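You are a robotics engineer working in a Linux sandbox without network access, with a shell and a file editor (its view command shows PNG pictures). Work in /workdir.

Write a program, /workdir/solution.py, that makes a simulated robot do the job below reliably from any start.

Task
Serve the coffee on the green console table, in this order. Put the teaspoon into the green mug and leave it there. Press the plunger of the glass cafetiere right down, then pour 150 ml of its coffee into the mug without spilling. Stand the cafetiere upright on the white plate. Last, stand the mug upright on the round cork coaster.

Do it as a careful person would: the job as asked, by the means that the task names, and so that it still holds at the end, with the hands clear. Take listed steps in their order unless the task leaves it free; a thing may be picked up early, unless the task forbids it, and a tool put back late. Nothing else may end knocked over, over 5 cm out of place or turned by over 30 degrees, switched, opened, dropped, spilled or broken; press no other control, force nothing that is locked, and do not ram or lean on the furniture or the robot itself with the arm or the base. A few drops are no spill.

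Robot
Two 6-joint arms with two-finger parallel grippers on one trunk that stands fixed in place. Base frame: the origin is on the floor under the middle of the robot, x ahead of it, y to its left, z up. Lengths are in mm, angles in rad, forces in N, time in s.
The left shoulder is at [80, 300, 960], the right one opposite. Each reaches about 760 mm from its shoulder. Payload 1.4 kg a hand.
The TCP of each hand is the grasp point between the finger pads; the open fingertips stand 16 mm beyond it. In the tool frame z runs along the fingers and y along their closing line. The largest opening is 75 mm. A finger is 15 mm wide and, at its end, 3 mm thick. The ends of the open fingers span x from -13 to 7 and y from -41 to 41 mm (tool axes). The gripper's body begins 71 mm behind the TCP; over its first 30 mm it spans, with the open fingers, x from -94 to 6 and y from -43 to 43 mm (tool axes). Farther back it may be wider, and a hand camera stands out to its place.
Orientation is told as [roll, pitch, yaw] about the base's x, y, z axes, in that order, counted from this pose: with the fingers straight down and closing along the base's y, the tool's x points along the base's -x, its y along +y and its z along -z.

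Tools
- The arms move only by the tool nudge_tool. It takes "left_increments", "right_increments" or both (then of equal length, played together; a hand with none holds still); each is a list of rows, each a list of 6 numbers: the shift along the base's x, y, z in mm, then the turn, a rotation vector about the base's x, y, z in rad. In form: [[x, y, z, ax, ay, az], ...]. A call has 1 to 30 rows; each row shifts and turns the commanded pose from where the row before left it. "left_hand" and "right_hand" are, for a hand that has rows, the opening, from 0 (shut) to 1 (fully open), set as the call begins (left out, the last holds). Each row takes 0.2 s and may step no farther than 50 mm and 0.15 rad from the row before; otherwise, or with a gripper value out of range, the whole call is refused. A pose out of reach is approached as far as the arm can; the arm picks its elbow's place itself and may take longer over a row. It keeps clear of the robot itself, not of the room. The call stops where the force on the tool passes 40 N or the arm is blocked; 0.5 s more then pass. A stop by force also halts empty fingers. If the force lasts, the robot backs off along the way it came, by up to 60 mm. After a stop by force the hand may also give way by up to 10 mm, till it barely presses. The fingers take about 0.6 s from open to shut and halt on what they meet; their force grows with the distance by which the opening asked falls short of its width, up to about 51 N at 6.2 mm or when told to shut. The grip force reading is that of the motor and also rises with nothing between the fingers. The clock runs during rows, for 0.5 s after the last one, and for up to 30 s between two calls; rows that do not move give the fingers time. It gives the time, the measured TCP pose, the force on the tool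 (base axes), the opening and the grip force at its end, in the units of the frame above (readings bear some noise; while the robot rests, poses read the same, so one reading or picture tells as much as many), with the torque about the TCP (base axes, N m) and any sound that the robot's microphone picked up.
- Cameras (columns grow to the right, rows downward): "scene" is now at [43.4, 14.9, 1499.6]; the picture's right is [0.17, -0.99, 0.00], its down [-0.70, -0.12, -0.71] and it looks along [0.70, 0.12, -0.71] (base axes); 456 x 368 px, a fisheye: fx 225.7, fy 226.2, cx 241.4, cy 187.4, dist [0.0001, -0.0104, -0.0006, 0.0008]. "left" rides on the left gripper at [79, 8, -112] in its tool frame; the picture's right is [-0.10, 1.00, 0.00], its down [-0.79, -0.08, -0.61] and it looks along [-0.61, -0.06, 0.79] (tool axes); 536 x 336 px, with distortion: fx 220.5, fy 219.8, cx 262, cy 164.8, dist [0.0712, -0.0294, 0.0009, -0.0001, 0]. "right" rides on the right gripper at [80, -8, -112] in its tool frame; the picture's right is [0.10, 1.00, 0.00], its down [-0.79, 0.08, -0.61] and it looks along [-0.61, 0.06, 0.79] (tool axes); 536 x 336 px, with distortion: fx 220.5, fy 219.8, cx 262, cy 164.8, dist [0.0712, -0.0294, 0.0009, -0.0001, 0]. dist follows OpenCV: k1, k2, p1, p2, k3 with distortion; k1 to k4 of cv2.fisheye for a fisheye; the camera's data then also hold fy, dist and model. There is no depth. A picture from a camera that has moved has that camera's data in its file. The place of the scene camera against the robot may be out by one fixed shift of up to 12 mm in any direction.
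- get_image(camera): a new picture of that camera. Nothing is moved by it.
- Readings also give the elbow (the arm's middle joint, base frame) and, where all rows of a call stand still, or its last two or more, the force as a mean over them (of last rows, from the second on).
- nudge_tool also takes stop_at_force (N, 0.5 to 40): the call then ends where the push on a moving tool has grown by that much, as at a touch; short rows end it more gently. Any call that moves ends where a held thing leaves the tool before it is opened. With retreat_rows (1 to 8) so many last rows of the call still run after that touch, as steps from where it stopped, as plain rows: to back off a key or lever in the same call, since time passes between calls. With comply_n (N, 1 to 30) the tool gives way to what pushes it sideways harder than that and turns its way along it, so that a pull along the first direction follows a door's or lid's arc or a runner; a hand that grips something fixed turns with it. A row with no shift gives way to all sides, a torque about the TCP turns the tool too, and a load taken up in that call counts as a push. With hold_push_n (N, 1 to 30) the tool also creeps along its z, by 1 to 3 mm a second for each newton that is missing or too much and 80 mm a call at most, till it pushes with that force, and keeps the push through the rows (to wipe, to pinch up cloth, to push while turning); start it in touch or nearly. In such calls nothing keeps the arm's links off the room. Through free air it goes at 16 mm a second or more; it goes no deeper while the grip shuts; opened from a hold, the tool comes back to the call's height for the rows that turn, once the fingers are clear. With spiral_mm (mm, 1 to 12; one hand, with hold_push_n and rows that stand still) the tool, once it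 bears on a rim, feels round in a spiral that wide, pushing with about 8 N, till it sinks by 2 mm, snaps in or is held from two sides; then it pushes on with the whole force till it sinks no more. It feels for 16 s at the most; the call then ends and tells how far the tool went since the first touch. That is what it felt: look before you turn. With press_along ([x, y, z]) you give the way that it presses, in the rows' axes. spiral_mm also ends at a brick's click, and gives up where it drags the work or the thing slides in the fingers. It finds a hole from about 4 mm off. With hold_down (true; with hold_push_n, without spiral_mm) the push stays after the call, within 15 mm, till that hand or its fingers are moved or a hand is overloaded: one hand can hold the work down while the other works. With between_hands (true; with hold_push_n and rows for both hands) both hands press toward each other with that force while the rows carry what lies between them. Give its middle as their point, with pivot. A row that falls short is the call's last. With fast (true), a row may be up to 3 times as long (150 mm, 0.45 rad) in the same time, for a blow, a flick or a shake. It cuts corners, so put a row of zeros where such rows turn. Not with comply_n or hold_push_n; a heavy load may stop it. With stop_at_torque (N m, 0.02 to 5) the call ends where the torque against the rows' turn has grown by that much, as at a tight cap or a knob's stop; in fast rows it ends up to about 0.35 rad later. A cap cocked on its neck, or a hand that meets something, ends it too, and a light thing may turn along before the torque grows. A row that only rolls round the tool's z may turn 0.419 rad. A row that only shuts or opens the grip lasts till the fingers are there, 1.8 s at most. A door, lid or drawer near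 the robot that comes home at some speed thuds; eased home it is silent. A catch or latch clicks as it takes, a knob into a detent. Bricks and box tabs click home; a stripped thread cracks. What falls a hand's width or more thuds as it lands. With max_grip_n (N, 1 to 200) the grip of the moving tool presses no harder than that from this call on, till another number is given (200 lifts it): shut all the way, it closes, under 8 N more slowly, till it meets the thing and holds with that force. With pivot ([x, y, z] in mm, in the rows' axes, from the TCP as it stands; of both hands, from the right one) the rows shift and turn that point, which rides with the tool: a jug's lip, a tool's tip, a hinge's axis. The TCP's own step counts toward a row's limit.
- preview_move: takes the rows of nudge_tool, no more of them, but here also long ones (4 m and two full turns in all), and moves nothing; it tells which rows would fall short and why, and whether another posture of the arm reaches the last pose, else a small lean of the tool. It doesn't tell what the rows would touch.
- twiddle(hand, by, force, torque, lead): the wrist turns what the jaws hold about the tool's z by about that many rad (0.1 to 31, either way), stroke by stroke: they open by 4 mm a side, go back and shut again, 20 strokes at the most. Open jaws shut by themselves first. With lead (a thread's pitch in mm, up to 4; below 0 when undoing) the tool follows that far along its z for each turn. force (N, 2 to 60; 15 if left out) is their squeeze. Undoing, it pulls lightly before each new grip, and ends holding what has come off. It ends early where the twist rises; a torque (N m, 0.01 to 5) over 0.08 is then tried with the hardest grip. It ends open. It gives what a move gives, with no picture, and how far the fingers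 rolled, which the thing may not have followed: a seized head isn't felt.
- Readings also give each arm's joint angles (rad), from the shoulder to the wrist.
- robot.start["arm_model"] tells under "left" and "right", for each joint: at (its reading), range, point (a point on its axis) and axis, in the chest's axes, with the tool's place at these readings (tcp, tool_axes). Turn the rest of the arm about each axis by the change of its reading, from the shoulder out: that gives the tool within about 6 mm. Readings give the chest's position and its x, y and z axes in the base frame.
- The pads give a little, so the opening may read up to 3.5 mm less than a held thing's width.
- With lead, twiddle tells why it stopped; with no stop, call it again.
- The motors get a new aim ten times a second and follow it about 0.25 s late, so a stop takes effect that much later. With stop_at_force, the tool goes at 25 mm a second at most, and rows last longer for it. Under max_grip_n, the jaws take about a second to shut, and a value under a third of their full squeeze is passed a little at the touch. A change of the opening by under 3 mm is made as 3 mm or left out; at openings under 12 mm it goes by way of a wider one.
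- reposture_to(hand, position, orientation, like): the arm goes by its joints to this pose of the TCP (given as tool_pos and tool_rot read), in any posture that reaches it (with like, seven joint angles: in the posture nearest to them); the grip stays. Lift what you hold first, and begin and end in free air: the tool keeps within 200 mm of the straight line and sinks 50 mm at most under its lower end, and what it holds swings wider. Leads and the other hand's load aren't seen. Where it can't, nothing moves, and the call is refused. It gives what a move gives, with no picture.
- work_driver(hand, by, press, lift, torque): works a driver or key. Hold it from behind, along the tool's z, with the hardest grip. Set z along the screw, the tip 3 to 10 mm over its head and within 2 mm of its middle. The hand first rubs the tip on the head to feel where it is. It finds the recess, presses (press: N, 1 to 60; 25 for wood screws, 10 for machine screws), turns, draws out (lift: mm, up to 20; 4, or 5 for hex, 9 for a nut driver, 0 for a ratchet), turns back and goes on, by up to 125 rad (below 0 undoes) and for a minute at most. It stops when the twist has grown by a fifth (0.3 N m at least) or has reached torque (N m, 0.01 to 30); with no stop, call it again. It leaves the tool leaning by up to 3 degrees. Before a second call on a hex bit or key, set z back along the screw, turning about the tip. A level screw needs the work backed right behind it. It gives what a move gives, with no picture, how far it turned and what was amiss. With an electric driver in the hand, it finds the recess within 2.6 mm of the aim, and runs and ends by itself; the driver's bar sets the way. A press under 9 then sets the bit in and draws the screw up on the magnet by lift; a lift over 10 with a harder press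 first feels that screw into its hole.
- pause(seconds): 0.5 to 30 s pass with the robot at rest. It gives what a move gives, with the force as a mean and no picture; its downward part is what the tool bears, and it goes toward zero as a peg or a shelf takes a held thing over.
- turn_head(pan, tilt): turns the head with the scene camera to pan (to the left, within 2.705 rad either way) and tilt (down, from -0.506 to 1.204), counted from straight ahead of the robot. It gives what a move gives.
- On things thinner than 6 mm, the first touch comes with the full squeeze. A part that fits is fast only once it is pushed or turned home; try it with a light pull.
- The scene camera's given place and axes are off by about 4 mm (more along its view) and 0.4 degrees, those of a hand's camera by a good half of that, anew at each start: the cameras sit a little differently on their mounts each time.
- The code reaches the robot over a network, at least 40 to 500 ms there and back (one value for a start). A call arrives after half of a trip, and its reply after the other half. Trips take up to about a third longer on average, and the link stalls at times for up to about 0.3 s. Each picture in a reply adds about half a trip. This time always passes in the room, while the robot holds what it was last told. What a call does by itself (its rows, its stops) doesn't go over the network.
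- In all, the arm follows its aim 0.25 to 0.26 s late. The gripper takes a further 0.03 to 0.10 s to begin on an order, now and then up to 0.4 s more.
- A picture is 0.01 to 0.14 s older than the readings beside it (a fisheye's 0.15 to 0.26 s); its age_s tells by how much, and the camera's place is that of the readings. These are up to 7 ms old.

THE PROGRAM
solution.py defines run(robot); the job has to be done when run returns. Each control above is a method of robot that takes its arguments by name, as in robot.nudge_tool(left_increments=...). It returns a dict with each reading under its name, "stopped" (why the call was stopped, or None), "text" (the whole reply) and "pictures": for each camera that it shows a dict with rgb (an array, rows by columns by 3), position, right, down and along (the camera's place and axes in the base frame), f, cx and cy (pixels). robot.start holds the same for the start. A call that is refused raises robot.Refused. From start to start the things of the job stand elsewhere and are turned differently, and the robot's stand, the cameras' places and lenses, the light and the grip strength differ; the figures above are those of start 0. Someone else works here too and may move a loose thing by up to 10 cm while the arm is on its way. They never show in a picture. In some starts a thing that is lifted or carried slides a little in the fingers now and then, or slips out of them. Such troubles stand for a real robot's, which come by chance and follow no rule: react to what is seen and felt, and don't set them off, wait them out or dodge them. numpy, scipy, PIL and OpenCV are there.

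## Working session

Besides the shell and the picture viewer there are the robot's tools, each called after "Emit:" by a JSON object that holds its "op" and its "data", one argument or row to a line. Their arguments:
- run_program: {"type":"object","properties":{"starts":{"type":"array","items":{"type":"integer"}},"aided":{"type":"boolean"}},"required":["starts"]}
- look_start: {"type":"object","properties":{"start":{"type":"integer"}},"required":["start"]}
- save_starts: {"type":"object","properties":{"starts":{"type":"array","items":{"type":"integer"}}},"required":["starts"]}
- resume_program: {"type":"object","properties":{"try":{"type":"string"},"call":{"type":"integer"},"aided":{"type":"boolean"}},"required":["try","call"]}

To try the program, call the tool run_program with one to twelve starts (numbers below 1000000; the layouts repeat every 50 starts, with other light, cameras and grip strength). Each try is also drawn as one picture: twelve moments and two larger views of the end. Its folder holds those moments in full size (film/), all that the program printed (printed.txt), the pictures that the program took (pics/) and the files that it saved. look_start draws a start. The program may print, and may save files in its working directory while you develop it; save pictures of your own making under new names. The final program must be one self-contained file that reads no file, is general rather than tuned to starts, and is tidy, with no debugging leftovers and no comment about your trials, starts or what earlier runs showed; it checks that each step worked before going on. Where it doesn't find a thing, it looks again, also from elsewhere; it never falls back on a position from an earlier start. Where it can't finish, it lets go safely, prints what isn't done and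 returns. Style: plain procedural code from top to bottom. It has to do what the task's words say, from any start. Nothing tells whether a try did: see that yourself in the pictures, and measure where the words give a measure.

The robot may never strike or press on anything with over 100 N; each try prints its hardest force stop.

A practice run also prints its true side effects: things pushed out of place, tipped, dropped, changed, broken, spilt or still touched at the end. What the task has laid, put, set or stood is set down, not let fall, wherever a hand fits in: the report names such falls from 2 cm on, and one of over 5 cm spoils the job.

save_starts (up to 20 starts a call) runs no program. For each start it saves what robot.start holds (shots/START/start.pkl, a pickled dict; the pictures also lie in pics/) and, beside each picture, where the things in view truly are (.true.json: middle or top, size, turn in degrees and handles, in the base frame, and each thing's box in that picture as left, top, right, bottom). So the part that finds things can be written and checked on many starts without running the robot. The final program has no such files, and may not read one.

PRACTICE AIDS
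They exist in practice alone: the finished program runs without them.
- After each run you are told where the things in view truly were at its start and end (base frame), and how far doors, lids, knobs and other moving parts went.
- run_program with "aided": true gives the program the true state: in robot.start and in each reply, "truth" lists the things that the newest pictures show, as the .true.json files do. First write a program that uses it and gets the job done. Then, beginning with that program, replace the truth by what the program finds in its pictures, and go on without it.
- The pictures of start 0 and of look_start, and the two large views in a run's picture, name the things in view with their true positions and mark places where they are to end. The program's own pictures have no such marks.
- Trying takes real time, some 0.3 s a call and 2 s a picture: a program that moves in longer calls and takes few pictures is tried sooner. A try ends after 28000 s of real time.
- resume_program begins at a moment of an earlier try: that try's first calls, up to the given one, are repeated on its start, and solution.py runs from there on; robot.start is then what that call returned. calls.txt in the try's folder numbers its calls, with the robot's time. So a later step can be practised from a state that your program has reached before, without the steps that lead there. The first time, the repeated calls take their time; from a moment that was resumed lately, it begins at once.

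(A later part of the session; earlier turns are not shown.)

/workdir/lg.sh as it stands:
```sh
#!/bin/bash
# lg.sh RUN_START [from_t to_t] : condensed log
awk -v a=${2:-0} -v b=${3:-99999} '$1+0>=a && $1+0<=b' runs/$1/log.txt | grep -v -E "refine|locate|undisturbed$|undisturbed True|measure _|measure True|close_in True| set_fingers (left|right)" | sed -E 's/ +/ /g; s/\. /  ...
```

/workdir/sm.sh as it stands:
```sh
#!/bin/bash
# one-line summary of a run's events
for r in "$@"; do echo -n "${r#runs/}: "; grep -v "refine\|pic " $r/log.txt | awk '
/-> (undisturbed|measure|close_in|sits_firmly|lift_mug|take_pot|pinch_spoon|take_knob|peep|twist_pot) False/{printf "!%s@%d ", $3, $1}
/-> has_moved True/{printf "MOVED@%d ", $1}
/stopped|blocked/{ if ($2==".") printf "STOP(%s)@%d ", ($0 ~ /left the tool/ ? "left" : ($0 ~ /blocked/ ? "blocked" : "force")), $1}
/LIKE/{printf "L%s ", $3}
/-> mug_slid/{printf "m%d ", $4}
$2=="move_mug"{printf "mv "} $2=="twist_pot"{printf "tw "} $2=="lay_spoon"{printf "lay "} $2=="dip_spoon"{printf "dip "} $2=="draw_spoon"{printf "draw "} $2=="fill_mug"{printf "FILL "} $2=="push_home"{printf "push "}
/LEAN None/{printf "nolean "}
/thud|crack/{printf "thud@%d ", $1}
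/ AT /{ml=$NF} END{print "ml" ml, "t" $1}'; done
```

Emit:
{"op": "run_program", "data": {
  "starts": [158,164,166,167,169,170,171,172,173,174]
}}

```text
start 158: the program ran to its end; ended at 407 s after 245 calls; force stops 0; side effects: none; picture: runs/055_start158/film.png
truly, at the start (base frame, mm): teaspoon middle [432.0, 249.0, 919.0], turned 102.0 degrees; green mug middle [597.0, 184.0, 962.0], turned -21.0 degrees; cafetiere plunger middle [552.0, 0.0, 1115.0], slid to 0.2 (shut 0.0, open 118.0); cafetiere middle [553.0, 28.0, 996.0], turned 88.0 degrees; side plate middle [490.0, -263.0, 922.0], turned 79.0 degrees; coaster middle [460.0, 424.0, 915.0], turned -33.0 degrees; left console drawer middle [547.0, 226.0, 808.0], slid to 0.0 (shut 0.0, open 270.0); fork middle [598.0, 227.0, 798.0], turned -180.0 degrees; middle console drawer middle [547.0, -90.0, 808.0], slid to 0.0 (shut 0.0, open 270.0); right console drawer middle [547.0, -407.0, 808.0], slid to 0.0 (shut 0.0, open 270.0); colander middle [590.0, 245.0, 604.0], turned -145.0 degrees; cafetiere lid middle [552.0, 0.0, 1094.0], turned 88.0 degrees; mixing bowl middle [590.0, 245.0, 578.0], turned -180.0 degrees; blender dial middle [641.0, -518.0, 986.0], turned to 0.0 degrees (shut 0.0, open 90.0)
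truly, at the end (base frame, mm): teaspoon middle [481.0, 441.0, 988.0], turned -120.0 degrees; green mug middle [487.0, 427.0, 968.0], turned 12.0 degrees; cafetiere plunger middle [492.0, -262.0, 1004.0], slid to 118.0 (shut 0.0, open 118.0); cafetiere middle [514.0, -279.0, 1002.0], turned -39.0 degrees; side plate middle [490.0, -263.0, 922.0], turned 79.0 degrees; coaster middle [460.0, 424.0, 915.0], turned -33.0 degrees; cafetiere lid middle [492.0, -262.0, 1100.0], turned -38.0 degrees; blender dial middle [641.0, -518.0, 986.0], turned to 0.0 degrees (shut 0.0, open 90.0); right console drawer middle [547.0, -407.0, 808.0], slid to 0.0 (shut 0.0, open 270.0); left console drawer middle [547.0, 226.0, 808.0], slid to 0.0 (shut 0.0, open 270.0); grey cookbook middle [730.0, -390.0, 1054.0], turned -180.0 degrees; black cookbook middle [732.0, -350.0, 1058.0], turned -180.0 degrees; blender jug middle [710.0, -524.0, 1195.0], turned -168.0 degrees; blender rotor middle [738.0, -518.0, 1099.0], turned to -0.0 degrees (shut 0.0, open 360.0); red cookbook middle [734.0, -310.0, 1051.0], turned -180.0 degrees
truly, parts that move: cafetiere plunger slides from 0 (shut) to 118 (open) mm: 0.2 at the start, 0.2 to 118 on the way, 118 at the end; left console drawer slides from 0 (shut) to 270 (open) mm: 0 at the start, 0 to 0 on the way, 0 at the end; middle console drawer slides from 0 (shut) to 270 (open) mm: 0 at the start, 0 to 0 on the way, 0 at the end; right console drawer slides from 0 (shut) to 270 (open) mm: 0 at the start, 0 to 0 on the way, 0 at the end; blender dial turns from 0 (shut) to 90 (open) degrees: 0 at the start, 0 to 0 on the way, 0 at the end; blender rotor turns from 0 (shut) to 360 (open) degrees: -0 at the start, -0 to -0 on the way, -0 at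 the end

start 164: the program ran to its end; ended at 377 s after 205 calls; force stops 0; side effects: none; picture: runs/055_start164/film.png
truly, at the start (base frame, mm): teaspoon middle [480.0, 30.0, 919.0], turned -90.0 degrees; green mug middle [595.0, 57.0, 962.0], turned 154.0 degrees; cafetiere plunger middle [670.0, -102.0, 1115.0], slid to 0.2 (shut 0.0, open 118.0); cafetiere middle [643.0, -98.0, 996.0], turned 172.0 degrees; side plate middle [549.0, -342.0, 922.0], turned -177.0 degrees; coaster middle [603.0, 272.0, 915.0], turned -27.0 degrees; middle console drawer middle [597.0, -190.0, 808.0], slid to 0.0 (shut 0.0, open 270.0); left console drawer middle [597.0, 126.0, 808.0], slid to 0.0 (shut 0.0, open 270.0); right console drawer middle [597.0, -507.0, 808.0], slid to 0.0 (shut 0.0, open 270.0)
truly, at the end (base frame, mm): teaspoon middle [590.0, 293.0, 984.0], turned -80.0 degrees; green mug middle [579.0, 281.0, 968.0], turned 162.0 degrees; cafetiere plunger middle [546.0, -348.0, 1004.0], slid to 118.0 (shut 0.0, open 118.0); cafetiere middle [567.0, -366.0, 1002.0], turned -41.0 degrees; side plate middle [549.0, -342.0, 922.0], turned -177.0 degrees; coaster middle [603.0, 272.0, 915.0], turned -27.0 degrees; cafetiere lid middle [546.0, -348.0, 1100.0], turned -40.0 degrees; right console drawer middle [597.0, -507.0, 808.0], slid to 0.0 (shut 0.0, open 270.0)
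truly, parts that move: cafetiere plunger slides from 0 (shut) to 118 (open) mm: 0.2 at the start, 0.2 to 118 on the way, 118 at the end; middle console drawer slides from 0 (shut) to 270 (open) mm: 0 at the start, 0 to 0 on the way, 0 at the end; left console drawer slides from 0 (shut) to 270 (open) mm: 0 at the start, 0 to 0 on the way, 0 at the end; right console drawer slides from 0 (shut) to 270 (open) mm: 0 at the start, 0 to 0 on the way, 0 at the end; blender dial turns from 0 (shut) to 90 (open) degrees: 0 at the start, 0 to 0 on the way, 0 at the end; blender rotor turns from 0 (shut) to 360 (open) degrees: -0 at the start, -0 to -0 on the way, -0 at the end

start 166: the program ran to its end; ended at 428 s after 207 calls; force stops 0; side effects: none; picture: runs/055_start166/film.png
truly, at the start (base frame, mm): teaspoon middle [476.0, 57.0, 919.0], turned -93.0 degrees; green mug middle [612.0, 97.0, 962.0], turned -111.0 degrees; cafetiere plunger middle [528.0, -98.0, 1115.0], slid to 0.2 (shut 0.0, open 118.0); cafetiere middle [555.0, -103.0, 996.0], turned -11.0 degrees; side plate middle [536.0, -376.0, 922.0], turned 94.0 degrees; coaster middle [553.0, 246.0, 915.0], turned -99.0 degrees; middle console drawer middle [597.0, -190.0, 808.0], slid to 0.0 (shut 0.0, open 270.0); left console drawer middle [597.0, 126.0, 808.0], slid to 0.0 (shut 0.0, open 270.0); cafetiere lid middle [528.0, -98.0, 1094.0], turned -11.0 degrees; right console drawer middle [597.0, -507.0, 808.0], slid to 0.0 (shut 0.0, open 270.0)
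truly, at the end (base frame, mm): teaspoon middle [558.0, 235.0, 982.0], turned 164.0 degrees; green mug middle [532.0, 242.0, 968.0], turned 179.0 degrees; cafetiere plunger middle [537.0, -379.0, 1004.0], slid to 118.0 (shut 0.0, open 118.0); cafetiere middle [555.0, -399.0, 1002.0], turned -48.0 degrees; side plate middle [536.0, -376.0, 922.0], turned 94.0 degrees; coaster middle [553.0, 246.0, 915.0], turned -99.0 degrees; cafetiere lid middle [537.0, -379.0, 1100.0], turned -48.0 degrees; right console drawer middle [597.0, -507.0, 808.0], slid to 0.0 (shut 0.0, open 270.0); blender dial middle [691.0, -618.0, 986.0], turned to 0.0 degrees (shut 0.0, open 90.0)
truly, parts that move: cafetiere plunger slides from 0 (shut) to 118 (open) mm: 0.2 at the start, 0.2 to 118 on the way, 118 at the end; middle console drawer slides from 0 (shut) to 270 (open) mm: 0 at the start, 0 to 0 on the way, 0 at the end; left console drawer slides from 0 (shut) to 270 (open) mm: 0 at the start, 0 to 0 on the way, 0 at the end; right console drawer slides from 0 (shut) to 270 (open) mm: 0 at the start, 0 to 0 on the way, 0 at the end; blender dial turns from 0 (shut) to 90 (open) degrees: 0 at the start, 0 to 0 on the way, 0 at the end; blender rotor turns from 0 (shut) to 360 (open) degrees: -0 at the start, -0 to -0 on the way, -0 at the end

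start 167: the program ran to its end; ended at 376 s after 213 calls; force stops 0; side effects: none; picture: runs/055_start167/film.png
truly, at the start (base frame, mm): teaspoon middle [468.0, 68.0, 919.0], turned 83.0 degrees; green mug middle [619.0, 97.0, 962.0], turned 148.0 degrees; cafetiere plunger middle [588.0, -69.0, 1115.0], slid to 0.2 (shut 0.0, open 118.0); cafetiere middle [561.0, -74.0, 996.0], turned -170.0 degrees; side plate middle [554.0, -293.0, 922.0], turned 82.0 degrees; coaster middle [533.0, 296.0, 915.0], turned 51.0 degrees; left console drawer middle [597.0, 176.0, 808.0], slid to 0.0 (shut 0.0, open 270.0); right console drawer middle [597.0, -457.0, 808.0], slid to 0.0 (shut 0.0, open 270.0); middle console drawer middle [597.0, -140.0, 808.0], slid to 0.0 (shut 0.0, open 270.0); cafetiere lid middle [588.0, -69.0, 1094.0], turned -170.0 degrees
truly, at the end (base frame, mm): teaspoon middle [539.0, 296.0, 982.0], turned -166.0 degrees; green mug middle [514.0, 300.0, 968.0], turned 160.0 degrees; cafetiere plunger middle [559.0, -292.0, 1004.0], slid to 118.0 (shut 0.0, open 118.0); cafetiere middle [582.0, -307.0, 1002.0], turned -32.0 degrees; side plate middle [554.0, -293.0, 922.0], turned 82.0 degrees; coaster middle [533.0, 296.0, 915.0], turned 51.0 degrees; cafetiere lid middle [559.0, -292.0, 1100.0], turned -32.0 degrees; right console drawer middle [597.0, -457.0, 808.0], slid to 0.0 (shut 0.0, open 270.0); blender dial middle [691.0, -568.0, 986.0], turned to 0.0 degrees (shut 0.0, open 90.0)
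truly, parts that move: cafetiere plunger slides from 0 (shut) to 118 (open) mm: 0.2 at the start, 0.2 to 118 on the way, 118 at the end; left console drawer slides from 0 (shut) to 270 (open) mm: 0 at the start, 0 to 0 on the way, 0 at the end; right console drawer slides from 0 (shut) to 270 (open) mm: 0 at the start, 0 to 0 on the way, 0 at the end; middle console drawer slides from 0 (shut) to 270 (open) mm: 0 at the start, 0 to 0 on the way, 0 at the end; blender dial turns from 0 (shut) to 90 (open) degrees: 0 at the start, 0 to 0 on the way, 0 at the end; blender rotor turns from 0 (shut) to 360 (open) degrees: -0 at the start, -0 to -0 on the way, -0 at the end

start 169: the program ran to its end; ended at 465 s after 245 calls; force stops 0; side effects: none; picture: runs/055_start169/film.png
truly, at the start (base frame, mm): teaspoon middle [468.0, 17.0, 919.0], turned -85.0 degrees; green mug middle [579.0, 86.0, 962.0], turned -172.0 degrees; cafetiere plunger middle [603.0, -68.0, 1115.0], slid to 0.2 (shut 0.0, open 118.0); cafetiere middle [623.0, -87.0, 996.0], turned -44.0 degrees; side plate middle [539.0, -324.0, 922.0], turned -113.0 degrees; coaster middle [497.0, 289.0, 915.0], turned -130.0 degrees; middle console drawer middle [597.0, -190.0, 808.0], slid to 0.0 (shut 0.0, open 270.0); left console drawer middle [597.0, 126.0, 808.0], slid to 0.0 (shut 0.0, open 270.0); right console drawer middle [597.0, -507.0, 808.0], slid to 0.0 (shut 0.0, open 270.0); cafetiere lid middle [603.0, -68.0, 1094.0], turned -44.0 degrees
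truly, at the end (base frame, mm): teaspoon middle [505.0, 298.0, 982.0], turned -86.0 degrees; green mug middle [481.0, 296.0, 968.0], turned 161.0 degrees; cafetiere plunger middle [540.0, -328.0, 1004.0], slid to 118.0 (shut 0.0, open 118.0); cafetiere middle [563.0, -344.0, 1002.0], turned -35.0 degrees; side plate middle [539.0, -324.0, 922.0], turned -113.0 degrees; coaster middle [497.0, 289.0, 915.0], turned -130.0 degrees; cafetiere lid middle [540.0, -328.0, 1100.0], turned -35.0 degrees; right console drawer middle [597.0, -507.0, 808.0], slid to 0.0 (shut 0.0, open 270.0)
truly, parts that move: cafetiere plunger slides from 0 (shut) to 118 (open) mm: 0.2 at the start, 0.2 to 118 on the way, 118 at the end; middle console drawer slides from 0 (shut) to 270 (open) mm: 0 at the start, 0 to 0 on the way, 0 at the end; left console drawer slides from 0 (shut) to 270 (open) mm: 0 at the start, 0 to 0 on the way, 0 at the end; right console drawer slides from 0 (shut) to 270 (open) mm: 0 at the start, 0 to 0 on the way, 0 at the end; blender dial turns from 0 (shut) to 90 (open) degrees: 0 at the start, 0 to 0 on the way, 0 at the end; blender rotor turns from 0 (shut) to 360 (open) degrees: -0 at the start, -0 to -0 on the way, -0 at the end

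start 170: the program ran to its end; ended at 412 s after 229 calls; force stops 0; side effects: none; picture: runs/055_start170/film.png
truly, at the start (base frame, mm): teaspoon middle [459.0, 59.0, 919.0], turned -96.0 degrees; green mug middle [640.0, 141.0, 962.0], turned 53.0 degrees; cafetiere plunger middle [546.0, -63.0, 1115.0], slid to 0.2 (shut 0.0, open 118.0); cafetiere middle [544.0, -35.0, 996.0], turned 93.0 degrees; side plate middle [539.0, -238.0, 922.0], turned -178.0 degrees; coaster middle [522.0, 289.0, 915.0], turned -173.0 degrees; left console drawer middle [597.0, 226.0, 808.0], slid to 0.0 (shut 0.0, open 270.0); right console drawer middle [597.0, -407.0, 808.0], slid to 0.0 (shut 0.0, open 270.0); fork middle [648.0, 227.0, 798.0], turned -180.0 degrees; middle console drawer middle [597.0, -90.0, 808.0], slid to 0.0 (shut 0.0, open 270.0); cafetiere lid middle [546.0, -63.0, 1094.0], turned 93.0 degrees; colander middle [640.0, 245.0, 604.0], turned -145.0 degrees
truly, at the end (base frame, mm): teaspoon middle [535.0, 283.0, 982.0], turned -170.0 degrees; green mug middle [537.0, 301.0, 968.0], turned 57.0 degrees; cafetiere plunger middle [536.0, -243.0, 1004.0], slid to 118.0 (shut 0.0, open 118.0); cafetiere middle [559.0, -258.0, 1002.0], turned -33.0 degrees; side plate middle [539.0, -238.0, 922.0], turned -178.0 degrees; coaster middle [522.0, 289.0, 915.0], turned -173.0 degrees; cafetiere lid middle [536.0, -243.0, 1100.0], turned -32.0 degrees; right console drawer middle [597.0, -407.0, 808.0], slid to 0.0 (shut 0.0, open 270.0); blender dial middle [691.0, -518.0, 986.0], turned to 0.0 degrees (shut 0.0, open 90.0); left console drawer middle [597.0, 226.0, 808.0], slid to 0.0 (shut 0.0, open 270.0)
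truly, parts that move: cafetiere plunger slides from 0 (shut) to 118 (open) mm: 0.2 at the start, 0.2 to 118 on the way, 118 at the end; left console drawer slides from 0 (shut) to 270 (open) mm: 0 at the start, 0 to 0 on the way, 0 at the end; right console drawer slides from 0 (shut) to 270 (open) mm: 0 at the start, 0 to 0 on the way, 0 at the end; middle console drawer slides from 0 (shut) to 270 (open) mm: 0 at the start, 0 to 0 on the way, 0 at the end; blender dial turns from 0 (shut) to 90 (open) degrees: 0 at the start, 0 to 0 on the way, 0 at the end; blender rotor turns from 0 (shut) to 360 (open) degrees: -0 at the start, -0 to -0 on the way, -0 at the end

start 171: the program ran to its end; ended at 368 s after 217 calls; force stops 0; side effects: none; picture: runs/055_start171/film.png
truly, at the start (base frame, mm): teaspoon middle [491.0, 168.0, 919.0], turned 87.0 degrees; green mug middle [576.0, 114.0, 962.0], turned -97.0 degrees; cafetiere plunger middle [629.0, -17.0, 1115.0], slid to 0.2 (shut 0.0, open 118.0); cafetiere middle [657.0, -17.0, 996.0], turned 0.0 degrees; side plate middle [542.0, -344.0, 922.0], turned -99.0 degrees; coaster middle [520.0, 378.0, 915.0], turned 175.0 degrees; left console drawer middle [597.0, 226.0, 808.0], slid to 0.0 (shut 0.0, open 270.0); right console drawer middle [597.0, -407.0, 808.0], slid to 0.0 (shut 0.0, open 270.0); fork middle [648.0, 227.0, 798.0], turned -180.0 degrees; middle console drawer middle [597.0, -90.0, 808.0], slid to 0.0 (shut 0.0, open 270.0); colander middle [640.0, 245.0, 604.0], turned -145.0 degrees
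truly, at the end (base frame, mm): teaspoon middle [517.0, 389.0, 982.0], turned -111.0 degrees; green mug middle [536.0, 370.0, 968.0], turned -29.0 degrees; cafetiere plunger middle [542.0, -343.0, 1004.0], slid to 118.0 (shut 0.0, open 118.0); cafetiere middle [561.0, -363.0, 1002.0], turned -48.0 degrees; side plate middle [542.0, -344.0, 922.0], turned -99.0 degrees; coaster middle [520.0, 378.0, 915.0], turned 175.0 degrees; cafetiere lid middle [542.0, -343.0, 1100.0], turned -49.0 degrees; right console drawer middle [597.0, -407.0, 808.0], slid to 0.0 (shut 0.0, open 270.0); blender dial middle [691.0, -518.0, 986.0], turned to 0.0 degrees (shut 0.0, open 90.0); left console drawer middle [597.0, 226.0, 808.0], slid to 0.0 (shut 0.0, open 270.0)
truly, parts that move: cafetiere plunger slides from 0 (shut) to 118 (open) mm: 0.2 at the start, 0.2 to 118 on the way, 118 at the end; left console drawer slides from 0 (shut) to 270 (open) mm: 0 at the start, 0 to 0 on the way, 0 at the end; right console drawer slides from 0 (shut) to 270 (open) mm: 0 at the start, 0 to 0 on the way, 0 at the end; middle console drawer slides from 0 (shut) to 270 (open) mm: 0 at the start, 0 to 0 on the way, 0 at the end; blender dial turns from 0 (shut) to 90 (open) degrees: 0 at the start, 0 to 0 on the way, 0 at the end; blender rotor turns from 0 (shut) to 360 (open) degrees: -0 at the start, -0 to -0 on the way, -0 at the end

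start 172: the program ran to its end; ended at 414 s after 216 calls; force stops 0; side effects: none; picture: runs/055_start172/film.png
truly, at the start (base frame, mm): teaspoon middle [430.0, 80.0, 919.0], turned -90.0 degrees; green mug middle [638.0, 123.0, 962.0], turned 81.0 degrees; cafetiere plunger middle [536.0, -88.0, 1115.0], slid to 0.2 (shut 0.0, open 118.0); cafetiere middle [564.0, -85.0, 996.0], turned 6.0 degrees; side plate middle [502.0, -282.0, 922.0], turned -99.0 degrees; coaster middle [469.0, 385.0, 915.0], turned -95.0 degrees; left console drawer middle [547.0, 176.0, 808.0], slid to 0.0 (shut 0.0, open 270.0); middle console drawer middle [547.0, -140.0, 808.0], slid to 0.0 (shut 0.0, open 270.0); right console drawer middle [547.0, -457.0, 808.0], slid to 0.0 (shut 0.0, open 270.0); cafetiere lid middle [536.0, -88.0, 1094.0], turned 6.0 degrees; colander middle [590.0, 195.0, 604.0], turned -145.0 degrees; mixing bowl middle [590.0, 195.0, 578.0], turned -180.0 degrees; blender dial middle [641.0, -568.0, 986.0], turned to 0.0 degrees (shut 0.0, open 90.0)
truly, at the end (base frame, mm): teaspoon middle [491.0, 397.0, 987.0], turned -150.0 degrees; green mug middle [480.0, 407.0, 968.0], turned 73.0 degrees; cafetiere plunger middle [501.0, -279.0, 1004.0], slid to 118.0 (shut 0.0, open 118.0); cafetiere middle [523.0, -297.0, 1002.0], turned -40.0 degrees; side plate middle [502.0, -282.0, 922.0], turned -99.0 degrees; coaster middle [469.0, 385.0, 915.0], turned -95.0 degrees; cafetiere lid middle [501.0, -279.0, 1100.0], turned -41.0 degrees; right console drawer middle [547.0, -457.0, 808.0], slid to 0.0 (shut 0.0, open 270.0); blender dial middle [641.0, -568.0, 986.0], turned to 0.0 degrees (shut 0.0, open 90.0); left console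 drawer middle [547.0, 176.0, 808.0], slid to 0.0 (shut 0.0, open 270.0); grey cookbook middle [730.0, -440.0, 1054.0], turned -180.0 degrees; black cookbook middle [732.0, -400.0, 1058.0], turned -180.0 degrees; red cookbook middle [734.0, -360.0, 1051.0], turned -180.0 degrees
truly, parts that move: cafetiere plunger slides from 0 (shut) to 118 (open) mm: 0.2 at the start, 0.2 to 118 on the way, 118 at the end; left console drawer slides from 0 (shut) to 270 (open) mm: 0 at the start, 0 to 0 on the way, 0 at the end; middle console drawer slides from 0 (shut) to 270 (open) mm: 0 at the start, 0 to 0 on the way, 0 at the end; right console drawer slides from 0 (shut) to 270 (open) mm: 0 at the start, 0 to 0 on the way, 0 at the end; blender dial turns from 0 (shut) to 90 (open) degrees: 0 at the start, 0 to 0 on the way, 0 at the end; blender rotor turns from 0 (shut) to 360 (open) degrees: -0 at the start, -0 to -0 on the way, -0 at the end

start 173: the program ran to its end; ended at 327 s after 191 calls; force stops 0; side effects: none; picture: runs/055_start173/film.png
truly, at the start (base frame, mm): teaspoon middle [501.0, 162.0, 919.0], turned 84.0 degrees; green mug middle [671.0, 191.0, 962.0], turned 8.0 degrees; cafetiere plunger middle [603.0, 43.0, 1115.0], slid to 0.2 (shut 0.0, open 118.0); cafetiere middle [620.0, 21.0, 996.0], turned -53.0 degrees; side plate middle [550.0, -305.0, 922.0], turned 169.0 degrees; coaster middle [507.0, 414.0, 915.0], turned -31.0 degrees; left console drawer middle [597.0, 226.0, 808.0], slid to 0.0 (shut 0.0, open 270.0); right console drawer middle [597.0, -407.0, 808.0], slid to 0.0 (shut 0.0, open 270.0); fork middle [648.0, 227.0, 798.0], turned -180.0 degrees; middle console drawer middle [597.0, -90.0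, 808.0], slid to 0.0 (shut 0.0, open 270.0); cafetiere lid middle [603.0, 43.0, 1094.0], turned -53.0 degrees; colander middle [640.0, 245.0, 604.0], turned -145.0 degrees
truly, at the end (base frame, mm): teaspoon middle [531.0, 419.0, 988.0], turned -160.0 degrees; green mug middle [528.0, 420.0, 968.0], turned 12.0 degrees; cafetiere plunger middle [549.0, -300.0, 1004.0], slid to 118.0 (shut 0.0, open 118.0); cafetiere middle [570.0, -317.0, 1002.0], turned -39.0 degrees; side plate middle [550.0, -305.0, 922.0], turned 169.0 degrees; coaster middle [507.0, 414.0, 915.0], turned -31.0 degrees; cafetiere lid middle [549.0, -300.0, 1100.0], turned -39.0 degrees; right console drawer middle [597.0, -407.0, 808.0], slid to 0.0 (shut 0.0, open 270.0); blender dial middle [691.0, -518.0, 986.0], turned to 0.0 degrees (shut 0.0, open 90.0); left console drawer middle [597.0, 226.0, 808.0], slid to 0.0 (shut 0.0, open 270.0)
truly, parts that move: cafetiere plunger slides from 0 (shut) to 118 (open) mm: 0.2 at the start, 0.2 to 118 on the way, 118 at the end; left console drawer slides from 0 (shut) to 270 (open) mm: 0 at the start, 0 to 0 on the way, 0 at the end; right console drawer slides from 0 (shut) to 270 (open) mm: 0 at the start, 0 to 0 on the way, 0 at the end; middle console drawer slides from 0 (shut) to 270 (open) mm: 0 at the start, 0 to 0 on the way, 0 at the end; blender dial turns from 0 (shut) to 90 (open) degrees: 0 at the start, 0 to 0 on the way, 0 at the end; blender rotor turns from 0 (shut) to 360 (open) degrees: -0 at the start, -0 to -0 on the way, -0 at the end

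start 174: the program ran to its end; ended at 449 s after 237 calls; force stops 0; side effects: none; picture: runs/055_start174/film.png
truly, at the start (base frame, mm): teaspoon middle [494.0, 4.0, 919.0], turned 79.0 degrees; green mug middle [640.0, 75.0, 962.0], turned -99.0 degrees; cafetiere plunger middle [610.0, -71.0, 1115.0], slid to 0.2 (shut 0.0, open 118.0); cafetiere middle [638.0, -71.0, 996.0], turned 0.0 degrees; side plate middle [531.0, -318.0, 922.0], turned -77.0 degrees; coaster middle [636.0, 333.0, 915.0], turned 18.0 degrees; middle console drawer middle [597.0, -190.0, 808.0], slid to 0.0 (shut 0.0, open 270.0); left console drawer middle [597.0, 126.0, 808.0], slid to 0.0 (shut 0.0, open 270.0); right console drawer middle [597.0, -507.0, 808.0], slid to 0.0 (shut 0.0, open 270.0); cafetiere lid middle [610.0, -71.0, 1094.0], turned 0.0 degrees
truly, at the end (base frame, mm): green mug middle [652.0, 328.0, 968.0], turned -18.0 degrees; cafetiere plunger middle [527.0, -319.0, 1004.0], slid to 118.0 (shut 0.0, open 118.0); cafetiere middle [549.0, -336.0, 1002.0], turned -38.0 degrees; side plate middle [531.0, -318.0, 922.0], turned -77.0 degrees; coaster middle [636.0, 333.0, 915.0], turned 18.0 degrees; cafetiere lid middle [527.0, -319.0, 1100.0], turned -38.0 degrees; right console drawer middle [597.0, -507.0, 808.0], slid to 0.0 (shut 0.0, open 270.0)
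truly, parts that move: cafetiere plunger slides from 0 (shut) to 118 (open) mm: 0.2 at the start, 0.2 to 118 on the way, 118 at the end; middle console drawer slides from 0 (shut) to 270 (open) mm: 0 at the start, 0 to 0 on the way, 0 at the end; left console drawer slides from 0 (shut) to 270 (open) mm: 0 at the start, 0 to 0 on the way, 0 at the end; right console drawer slides from 0 (shut) to 270 (open) mm: 0 at the start, 0 to 0 on the way, 0 at the end; blender dial turns from 0 (shut) to 90 (open) degrees: 0 at the start, 0 to 0 on the way, 0 at the end; blender rotor turns from 0 (shut) to 360 (open) degrees: -0 at the start, -0 to -0 on the way, -0 at the end
```

```bash
cd /workdir && ./sm.sh runs/055*; cat runs/055_start174/printed.txt; W=150 ./lg.sh 055_start174 0 130 | head -70
```

```text
055_start158: dip push STOP(blocked)@97 mv m0 tw tw tw L0.41 FILL L0.89 L0.63 L0.56 L0.83 L0.80 m-3 m-3 ml150 t406.5
055_start164: dip push STOP(blocked)@103 mv m2 tw L0.78 FILL L0.83 L0.53 L0.85 L0.81 L0.79 m-2 m-2 ml153 t376.2
055_start166: dip push mv m0 tw L0.82 FILL L0.94 L0.70 L0.75 L0.78 L0.76 m-4 m-2 ml154 t426.5
055_start167: dip push mv m0 tw L0.96 FILL L0.97 L0.94 L0.41 L0.62 L0.39 L0.62 m-3 m-3 ml151 t375.5
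055_start169: mv m-1 mv m-2 dip push mv m-2 tw L0.75 FILL L0.95 L0.84 L0.79 L0.82 L0.69 L0.91 m-1 m-1 ml158 t464.5
055_start170: dip push mv m-2 tw tw L0.91 FILL L0.94 L0.95 L0.94 L0.83 L0.93 L0.50 L0.78 m-5 m-5 ml157 t410.8
055_start171: dip push STOP(blocked)@102 mv m0 tw L0.78 FILL L0.97 L0.91 L0.84 L0.76 L0.69 L0.86 m-1 m-1 ml154 t367.9
055_start172: dip push mv m-1 tw tw L0.82 FILL L0.90 L0.85 L0.93 L0.66 L0.84 L0.77 L0.92 m-1 m-1 ml147 t412.9
055_start173: dip push mv m-1 L0.66 FILL L0.96 L0.73 L0.85 L0.94 L0.80 L0.77 L0.76 m-3 m-3 ml155 t325.8
055_start174: !measure@50 !close_in@50 !pinch_spoon@50 lay dip push STOP(blocked)@172 mv m5 tw L0.89 FILL L0.92 L0.83 L0.78 L0.88 L0.84 m-4 m-4 ml154 t448.0
 1.7  l 5 <[291 298 1020] h0 p72 r-0> err [-0.1 0.9 1.4] [0.1 0.3 -0] lag 3 F [-0.6,0.8,-3.1] gap 75.0 0.1 w0.0 
 3.4  r 5 <[291 -297 1020] h-0 p72 r-0> err [-0.1 -0.8 0.4] [-0.1 -0.1 -0.2] lag 4 F [0.8,-0.3,-1.7] gap 75.0 0.1 w0.0 
 3.4 pic 0 left
 3.4 pic 1 right
 3.4 travel left <[310 410 1100] h-25 p38 r0> gap=0
 7.7  l 14 <[310 410 1100] h-25 p38 r-0> err [-0.8 0.1 0.2] [-0.1 0.3 -0] lag 2 F [0.1,-4.7,-4.3] gap 0.0 39.8 w0.0 
 7.7 travel right <[310 -410 1100] h25 p38 r-0> gap=0
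 11.5  r 14 <[310 -410 1100] h25 p38 r0> err [-0.1 0.4 -0.9] [0 0.4 -0.1] lag 2 F [-0.2,6.0,-5.3] gap 0.0 43.7 w0.0 
 12.8 pic 2 scene
 12.8 pic 3 left
 12.8 pic 4 right
 12.8 AT coaster [636.5 329.5 -2] mug [645.2 88.9 -100] plate [530 -321 -0.1] pot [610.7 -74.6 -0.5] spoon [503.9 48.2 78.4] knob 327.0 lean None ml 0
 12.8 SNAP 1 calls 10
 12.8 spoon_into_mug
 12.8 pinch_spoon left <[-57 3 17] h-160 p58 r23>
 12.8 close_in left spoon <[-57 3 17] h-160 p58 r23> _ 26.00
 12.8 travel left <[495 36 959] h-82 p58 r23> 26.00
 50.3  l 32 <[495 36 959] h-82 p58 r23> err [2 -0.6 3.7] [-0.1 -0.7 -0.2] lag 5 F [1.2,-0.1,0.8] gap 26.0 0.0 w0.0 
 50.3 pic 5 scene
 50.3 pic 6 right
 50.3 pic 7 left
 50.3 -> measure False
 50.3 -> close_in False
 50.3 -> pinch_spoon False
 50.3 -> spoon_into_mug False
 50.3 travel left <[310 410 1100] h-25 p38 r0> gap=0
 61.7  l 32 <[310 410 1100] h-25 p38 r-0> err [-1.8 -1.9 -1.5] [-0.3 0.4 0.2] lag 2 F [1.1,-1.1,-0.5] gap 0.0 44.1 w0.0 
 61.7 pic 8 scene
 61.7 pic 9 left
 61.7 pic 10 right
 61.7 AT coaster [638.1 329.7 -2] mug [646.2 89.2 -99.4] plate [531.3 -320 -0.1] pot [611.4 -74 -0.2] spoon [506.3 48.8 78.1] knob 327.0 lean None ml 
 61.7 SNAP 2 calls 20
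 61.7 spoon_into_mug
 61.7 pinch_spoon left <[-60 5 16] h-120 p69 r-118>
 61.7 close_in left spoon <[-60 5 16] h-120 p69 r-118> _ 26.00
 61.7 travel left <[472 -30 980] h-42 p69 r-118> 26.00
 79.2  l 33 <[472 -30 980] h-42 p69 r-118> err [0.6 -1.9 1.9] [-0.2 -0.5 -0.3] lag 3 F [-9.4,6.3,-3.5] gap 26.0 0.1 w0.0 
 79.2 pic 11 scene
 79.2 pic 12 right
 79.2 pic 13 left
 83.0  l 4 <[490 -9 944] h-42 p69 r-118> err [-2.2 -0.5 0.5] [0 -0.2 -0.1] lag 7 F [-0.2,-0.4,1.4] gap 26.0 0.1 w0.0 
 85.0  l 6 <[490 -9 918] h-42 p69 r-118> err [-1.3 -1.3 13.9] [-1.3 -0.2 -0.4] lag 20 F [2.9,-1.4,7.9] gap 26.0 0.1 w0.0 
 86.5 -> set_fingers 5.80
 86.5 -> pinch_spoon True
 88.0  l 4 <[490 -9 953] h-42 p69 r-118> err [-0.8 -0.2 1.8] [0 0.3 0.2] lag 4 F [0.2,0.8,-2.1] gap 5.5 57.0 w0.0 
 88.0 lay_spoon left <[-60 5 16] h-120 p69 r-118> <[540 330 912] h0 p-90 r60>
 88.0 travel left <[506 280 958] h-60 p69 r-118>
 91.6  l 14 <[506 280 958] h-60 p69 r-118> err [0.4 0.7 -4] [-0.1 0.4 0] lag 1 F [-3.0,-0.4,0.3] gap 5.5 56.8 w0.0 
 93.3  l 5 <[506 280 925] h-60 p69 r-118> err [2.5 -1.3 3.9] [-0.9 -0.7 -0] lag 10 F [3.8,2.5,5.5] gap 1.8 57.3 w0.0 
 93.3 let_go left 26.00 [-0 -0 -50]
 94.2  l 1 <[506 280 925] h-60 p69 r-118> err [2.4 -1 3.9] [-0.8 -1.1 0.1] lag 11 F [3.6,1.1,5.3] gap 1.8 57.2 w0.0 
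 95.7 -> set_fingers 25.80
 97.1  l 4 <[497 295 972] h-60 p69 r-118> err [-1.2 -2.2 -2.4] [-0.3 0.5 0.1] lag 9 F [6.7,0.8,0.3] gap 26.0 0.1 w0.0 
 97.1 -> spoon_into_mug False
 97.1 travel left <[310 410 1100] h-25 p38 r0> gap=0
 102.8  l 24 <[310 410 1100] h-25 p38 r-0> err [1.3 0.7 0.5] [0.5 -0.4 0.2] lag 2 F [0.5,3.3,5.1] gap 0.0 44.0 w0.0 
 102.8 pic 14 scene
 102.8 pic 15 left
 102.8 pic 16 right
 102.8 AT coaster [639.1 329.7 -2] mug [647.1 90.1 -99.5] plate [532 -319.9 -0.2] pot [612.4 -73.8 -0.1] spoon [521.8 340.5 84.4] knob 327.0 lean None
 102.8 SNAP 3 calls 38
 102.8 spoon_into_mug
 102.8 pinch_spoon left <[-81 2 16] h-90 p84 r90>
 102.8 close_in left spoon <[-81 2 16] h-90 p84 r90> _ 26.00
 102.8 travel left <[512 290 978] h-6 p84 r90> 26.00
 114.5  l 28 <[512 290 978] h-6 p84 r90> err [-0.6 -1.2 1.9] [-0.1 0 -0] lag 3 F [-5.3,0.4,-2.1] gap 26.0 0.1 w0.0 
 114.5 pic 17 scene
 114.5 pic 18 right
 114.5 pic 19 left
 118.1  l 4 <[512 259 944] h-5 p84 r90> err [-0.7 -0.8 -0.3] [0.1 -0.5 -0.1] lag 5 F [-3.5,1.4,0.6] gap 26.0 0.1 w0.0 
```

View /workdir/runs/055_start174/film.png

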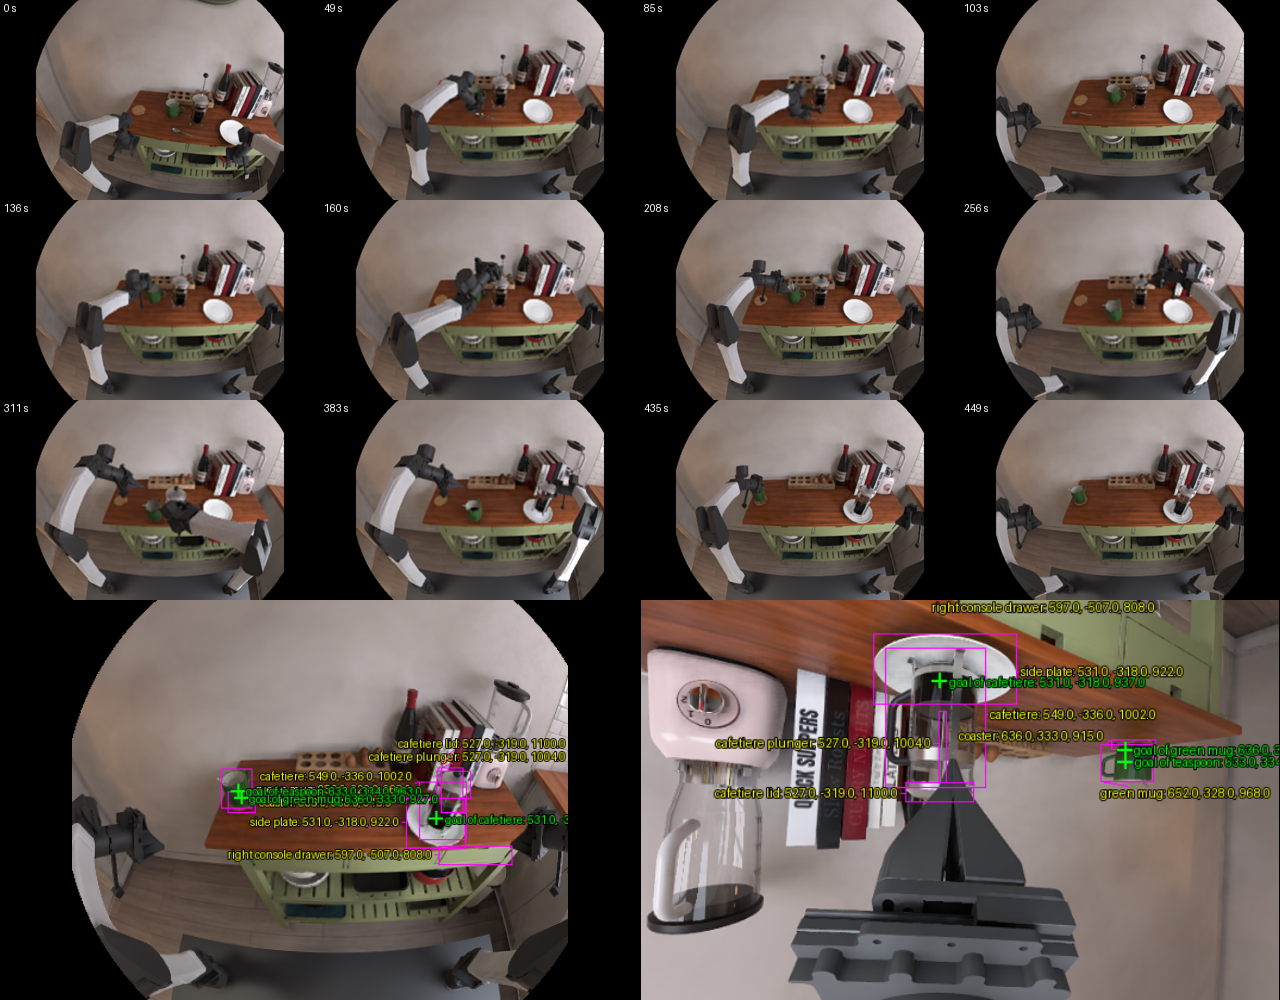

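```bash
cd /workdir && ls runs/055_start174/film; python - <<'E'
import cv2,glob,numpy as np
f=sorted(glob.glob('/workdir/runs/055_start174/pics/*'))
f=[x for x in f if x.endswith('png')][-3:]
print(f)
ims=[cv2.imread(x) for x in f]
a=cv2.resize(ims[0][140:230,110:220],None,fx=5,fy=5,interpolation=cv2.INTER_CUBIC)
b=cv2.resize(cv2.rotate(ims[1],cv2.ROTATE_180),None,fx=450/336,fy=450/336)
cv2.imwrite('/workdir/v/a.png',np.hstack([a,b[:450]]))
E
W=150 ./lg.sh 055_start174 155 176; W=150 ./lg.sh 055_start158 84 100
```

```text
00_0s.png
01_49s.png
02_85s.png
03_103s.png
04_136s.png
05_160s.png
06_208s.png
07_256s.png
08_311s.png
09_383s.png
10_435s.png
11_449s.png
['/workdir/runs/055_start174/pics/263_scene.png', '/workdir/runs/055_start174/pics/264_left.png', '/workdir/runs/055_start174/pics/265_right.png']
 160.4  l 29 <[559 -37 1215] h-34 p-22 r-0> err [-1.8 -1.1 -0.6] [-0 -0.1 -0] lag 4 F [-3.8,2.6,1.0] gap 52.0 0.1 w0.0 
 160.4 pic 27 scene
 160.4 pic 28 right
 160.4 pic 29 left
 163.2  l 5 <[613 -74 1241] h-34 p-22 r-0> err [-1.2 -0.9 2.1] [-0.1 -0.1 -0] lag 6 F [-10.7,6.2,-3.9] gap 52.0 0.2 w0.0 
 164.2  l 1 <[613 -74 1241] h-34 p-22 r-0> err [-0.1 -0.5 0.1] [0.1 0.2 -0.2] lag 13 F [0.6,-0.8,0.6] gap 52.0 0.0 w0.0 
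 165.9 -> set_fingers 24.60
 165.9 -> take_knob True
 165.9 push_home left -0.59 -0.38
 170.6  l 20 <[613 -74 1123] h-34 p2 r0> err [1.4 1 9.1] [-0.5 -1.5 -0.1] lag 54 F [-2.3,1.9,1.0] gap 24.4 56.8 w-3.0 
 172.7  l 5 <[613 -74 1123] h-34 p2 r0> err [0.7 -0.4 -0.9] [0.4 -0 -0] lag 0 F [0.8,0.9,0.3] gap 24.4 56.9 w-5.0 stopped in row 5 (left hand): the ar
 174.0  l 2 <[613 -74 1123] h-34 p2 r0> err [0.6 -0.5 -0.4] [0.3 -0.1 0.1] lag 4 F [5.5,-2.5,2.9] gap 24.4 57.1 w0.0 
 174.0 -> push_home 116.78
 174.0 let_go left 52.00 [0 0 -70]
 175.0  l 1 <[613 -74 1123] h-34 p2 r0> err [0.9 0.1 -1] [0.3 0 -0] lag 4 F [-5.5,4.9,-0.4] gap 24.4 57.1 w0.0 
 84.3  l 5 <[552 7 1241] h-31 p8 r-0> err [-1.2 -0.2 1.4] [-0.3 -0.2 0.2] lag 4 F [-4.7,2.9,-5.0] gap 52.4 0.0 w0.0 
 85.9 -> set_fingers 23.80
 85.9 -> take_knob True
 85.9 push_home left -0.54 0.14
 90.5  l 20 <[552 7 1123] h-31 p8 r-0> err [-0.3 -0.1 4.7] [-0.7 -0.6 0.1] lag 39 F [2.0,-3.5,5.1] gap 23.8 55.9 w-3.0 
 92.1  l 5 <[552 7 1123] h-31 p8 r-0> err [-0.3 -0.6 0.6] [-0.2 0.2 -0.1] lag 64 F [-1.9,-0.3,4.2] gap 23.8 56.0 w-5.0 
 93.6  l 5 <[552 7 1123] h-31 p8 r-0> err [-0.5 -1.1 -0.9] [-0.6 -0.1 -0.1] lag 90 F [-1.6,-0.6,9.7] gap 23.8 56.2 w-7.0 
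 95.2  l 5 <[552 7 1123] h-31 p8 r-0> err [-1.1 -1.2 -2.6] [-0 0.9 -0.2] lag 108 F [-2.6,1.6,9.0] gap 23.8 55.9 w-9.0 
 97.3  l 5 <[552 7 1123] h-31 p8 r-0> err [0.2 -1.4 5] [-1.2 -1.3 -0] lag 0 F [-0.9,0.8,1.1] gap 23.8 56.3 w-11.0 stopped in row 5 (left hand): the ar
 98.7  l 2 <[552 7 1123] h-31 p8 r-0> err [-0.7 -1.3 3.1] [-0.2 0.2 0.1] lag 5 F [-3.0,0.4,0.2] gap 23.8 55.7 w0.0 
 98.7 -> push_home 114.38
 98.7 let_go left 52.00 [0 0 -70]
 99.5  l 1 <[552 7 1123] h-31 p8 r-0> err [0.5 -0 3.1] [-0.3 0 -0.1] lag 10 F [1.1,-2.0,4.9] gap 23.8 55.3 w0.0 
```

View /workdir/v/a.png

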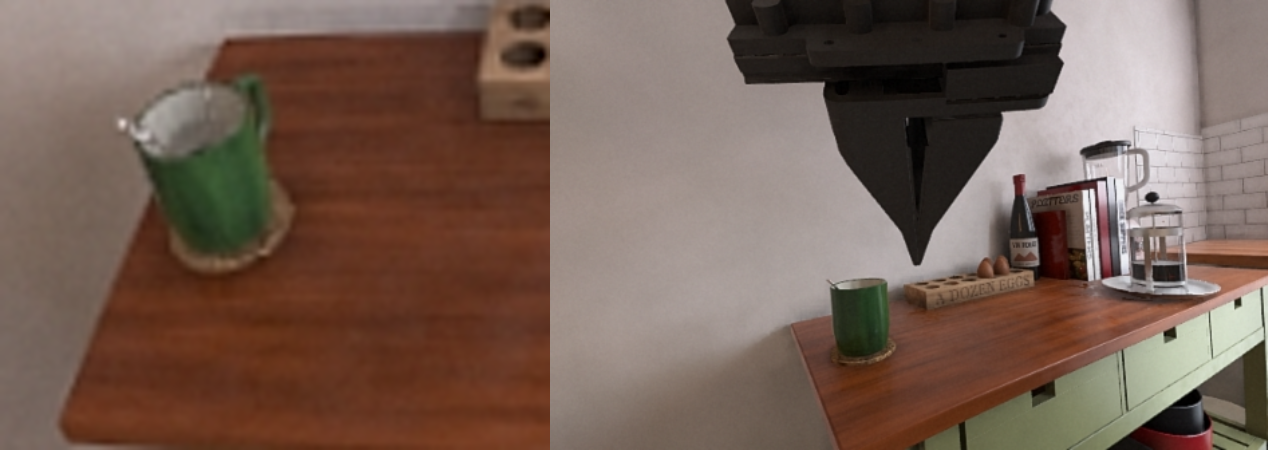

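```bash
cd /workdir && grep -n "SNAP" runs/053_start158/log.txt; grep -n "pic 6[0-3] " runs/053_start158/log.txt; sed -n 140,158p runs/053_start158/calls.txt | cut -c1-150; W=190 ./lg.sh 053_start158 $(grep "pic 58 " runs/053_start158/log.txt | awk '{print $1}') 9999 | head -40
```

```text
27:  12.2 SNAP 1 calls 10
86:  72.0 SNAP 2 calls 32
133: 101.1 SNAP 3 calls 50
180: 138.2 SNAP 4 calls 67
226: 184.3 SNAP 5 calls 84
278: 230.1 SNAP 6 calls 103
320: 265.4 SNAP 7 calls 118
363: 297.8 SNAP 8 calls 134
464: 384.0 SNAP 9 calls 174
504: 420.2 SNAP 10 calls 190
544: 457.9 SNAP 11 calls 206
398: 324.4     pic 60 left
408: 329.4     pic 61 right
425: 354.3 pic 62 scene
426: 354.3 pic 63 left
140 315.0 s nudge_tool
141 315.1 s get_image
142 315.2 s get_image
143 315.3 s get_image
144 316.8 s nudge_tool
145 318.5 s nudge_tool
146 319.9 s nudge_tool
147 319.9 s get_image
148 324.4 s nudge_tool
149 324.5 s get_image
150 329.4 s nudge_tool
151 329.5 s get_image
152 333.1 s nudge_tool
153 336.7 s nudge_tool
154 337.7 s nudge_tool
155 339.5 s nudge_tool
156 341.3 s nudge_tool
157 345.6 s nudge_tool
158 352.3 s nudge_tool
 315.0  r 4 <[482 -68 988] h-34 p18 r-0> err [1.5 -2.8 -3.3] [-0.7 0.5 -0.9] lag 4 F [-0.8,1.7,-0.2] gap 40.9 0.1 w0.0 
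 315.0 pic 56 scene
 315.0 pic 57 left
 315.0 pic 58 right
 316.8  r 1 <[482 -68 988] h-34 p18 r-0> err [0.3 0.4 -1.9] [-0.1 0.5 0.2] lag 6 F [0.2,1.6,-1.1] gap 40.9 0.0 w0.0 
 318.5  r 6 <[520 -93 984] h-34 p18 r-0> err [-3.2 0 -0.4] [-0.5 0.7 0.4] lag 5 F [-0.6,3.1,1.5] gap 40.9 0.1 w0.0 
 319.9 -> set_fingers 11.20
 319.9 pic 59 right
 319.9 -> take_pot True
 319.9 peep -0.35 _
 319.9 travel left <[395 148 1190] h-51 p36 r-90> 0
 324.4  l 18 <[395 148 1190] h-51 p36 r-90> err [-0.2 1.4 -0.8] [-0.2 -0 -0.1] lag 5 F [0.6,0.3,0.7] gap 0.0 40.8 w0.0 
 324.4 pic 60 left
 324.4 part mug [-0.6 0.6 1.8] 0.63
 324.4 LEAN 78
 324.4 ML 0 tilt 1.2
 324.4 -> peep True
 329.4  r 19 <[397 -93 1010] h-34 p18 r2> err [4.6 2.9 3.1] [3.6 -2.2 -1.3] lag 49 F [1.6,-0.6,-8.7] gap 12.2 55.7 w8.7 
 329.4 sits_firmly right
 329.4 pic 61 right
 329.4 LIKE 0.27 [-12 -14]
 329.4 -> sits_firmly False
 329.4 release right
 333.1  r 15 <[520 -93 1048] h-33 p18 r2> err [8.3 6.8 21.8] [6.3 -5.2 -1] lag 53 F [-3.9,-3.9,-9.9] gap 11.6 55.9 w8.7 
 333.1 set_down right [581.2 8 -2.2]
 336.7  r 15 <[536 -76 1006] h-35 p18 r0> err [12.8 14.2 48.4] [8.5 -8.8 -0.4] lag 48 F [0.9,0.4,6.8] gap 11.6 56.1 w0.0 
 336.7 let_go right 41.00 [10.3 -0 -96.5]
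 337.7  r 1 <[549 -62 1054] h-31 p15 r12> err [-1.7 1.8 0.9] [0.3 0.6 0.6] lag 3 F [-1.8,-2.2,-1.9] gap 11.6 55.9 w0.0 
 339.5 -> set_fingers 41.40
 341.3  r 7 <[469 -10 1070] h-31 p15 r12> err [21.5 -13.3 2.3] [0.7 -0.2 0.1] lag 27 F [-1.8,-6.7,-2.6] gap 41.4 0.0 w0.0 
 341.3 -> pour_coffee False
 341.3 travel left <[310 410 1100] h-25 p38 r0> gap=0
 345.6  l 18 <[310 410 1100] h-25 p38 r-0> err [-1 0.4 -2.3] [0.2 0.3 -0] lag 3 F [1.5,1.0,2.8] gap 0.0 41.0 w0.0 
 345.6 travel right <[310 -410 1100] h25 p38 r-0> gap=0
 354.3  r 37 <[310 -410 1100] h25 p38 r0> err [20.4 -13.4 -5] [-0.1 0.4 -0.8] lag 28 F [0.2,2.1,-2.0] gap 0.0 26.7 w0.0 
 354.3 pic 62 scene
 354.3 pic 63 left
 354.3 pic 64 right
 354.3 travel left <[320 270 1170] h-12 p40 r0>
 364.3  l 13 <[320 270 1170] h-12 p40 r-0> err [-0.8 0.2 0.7] [-0.1 -0.5 0.1] lag 6 F [-0.1,1.1,-5.1] gap 0.0 41.8 w0.0 
```

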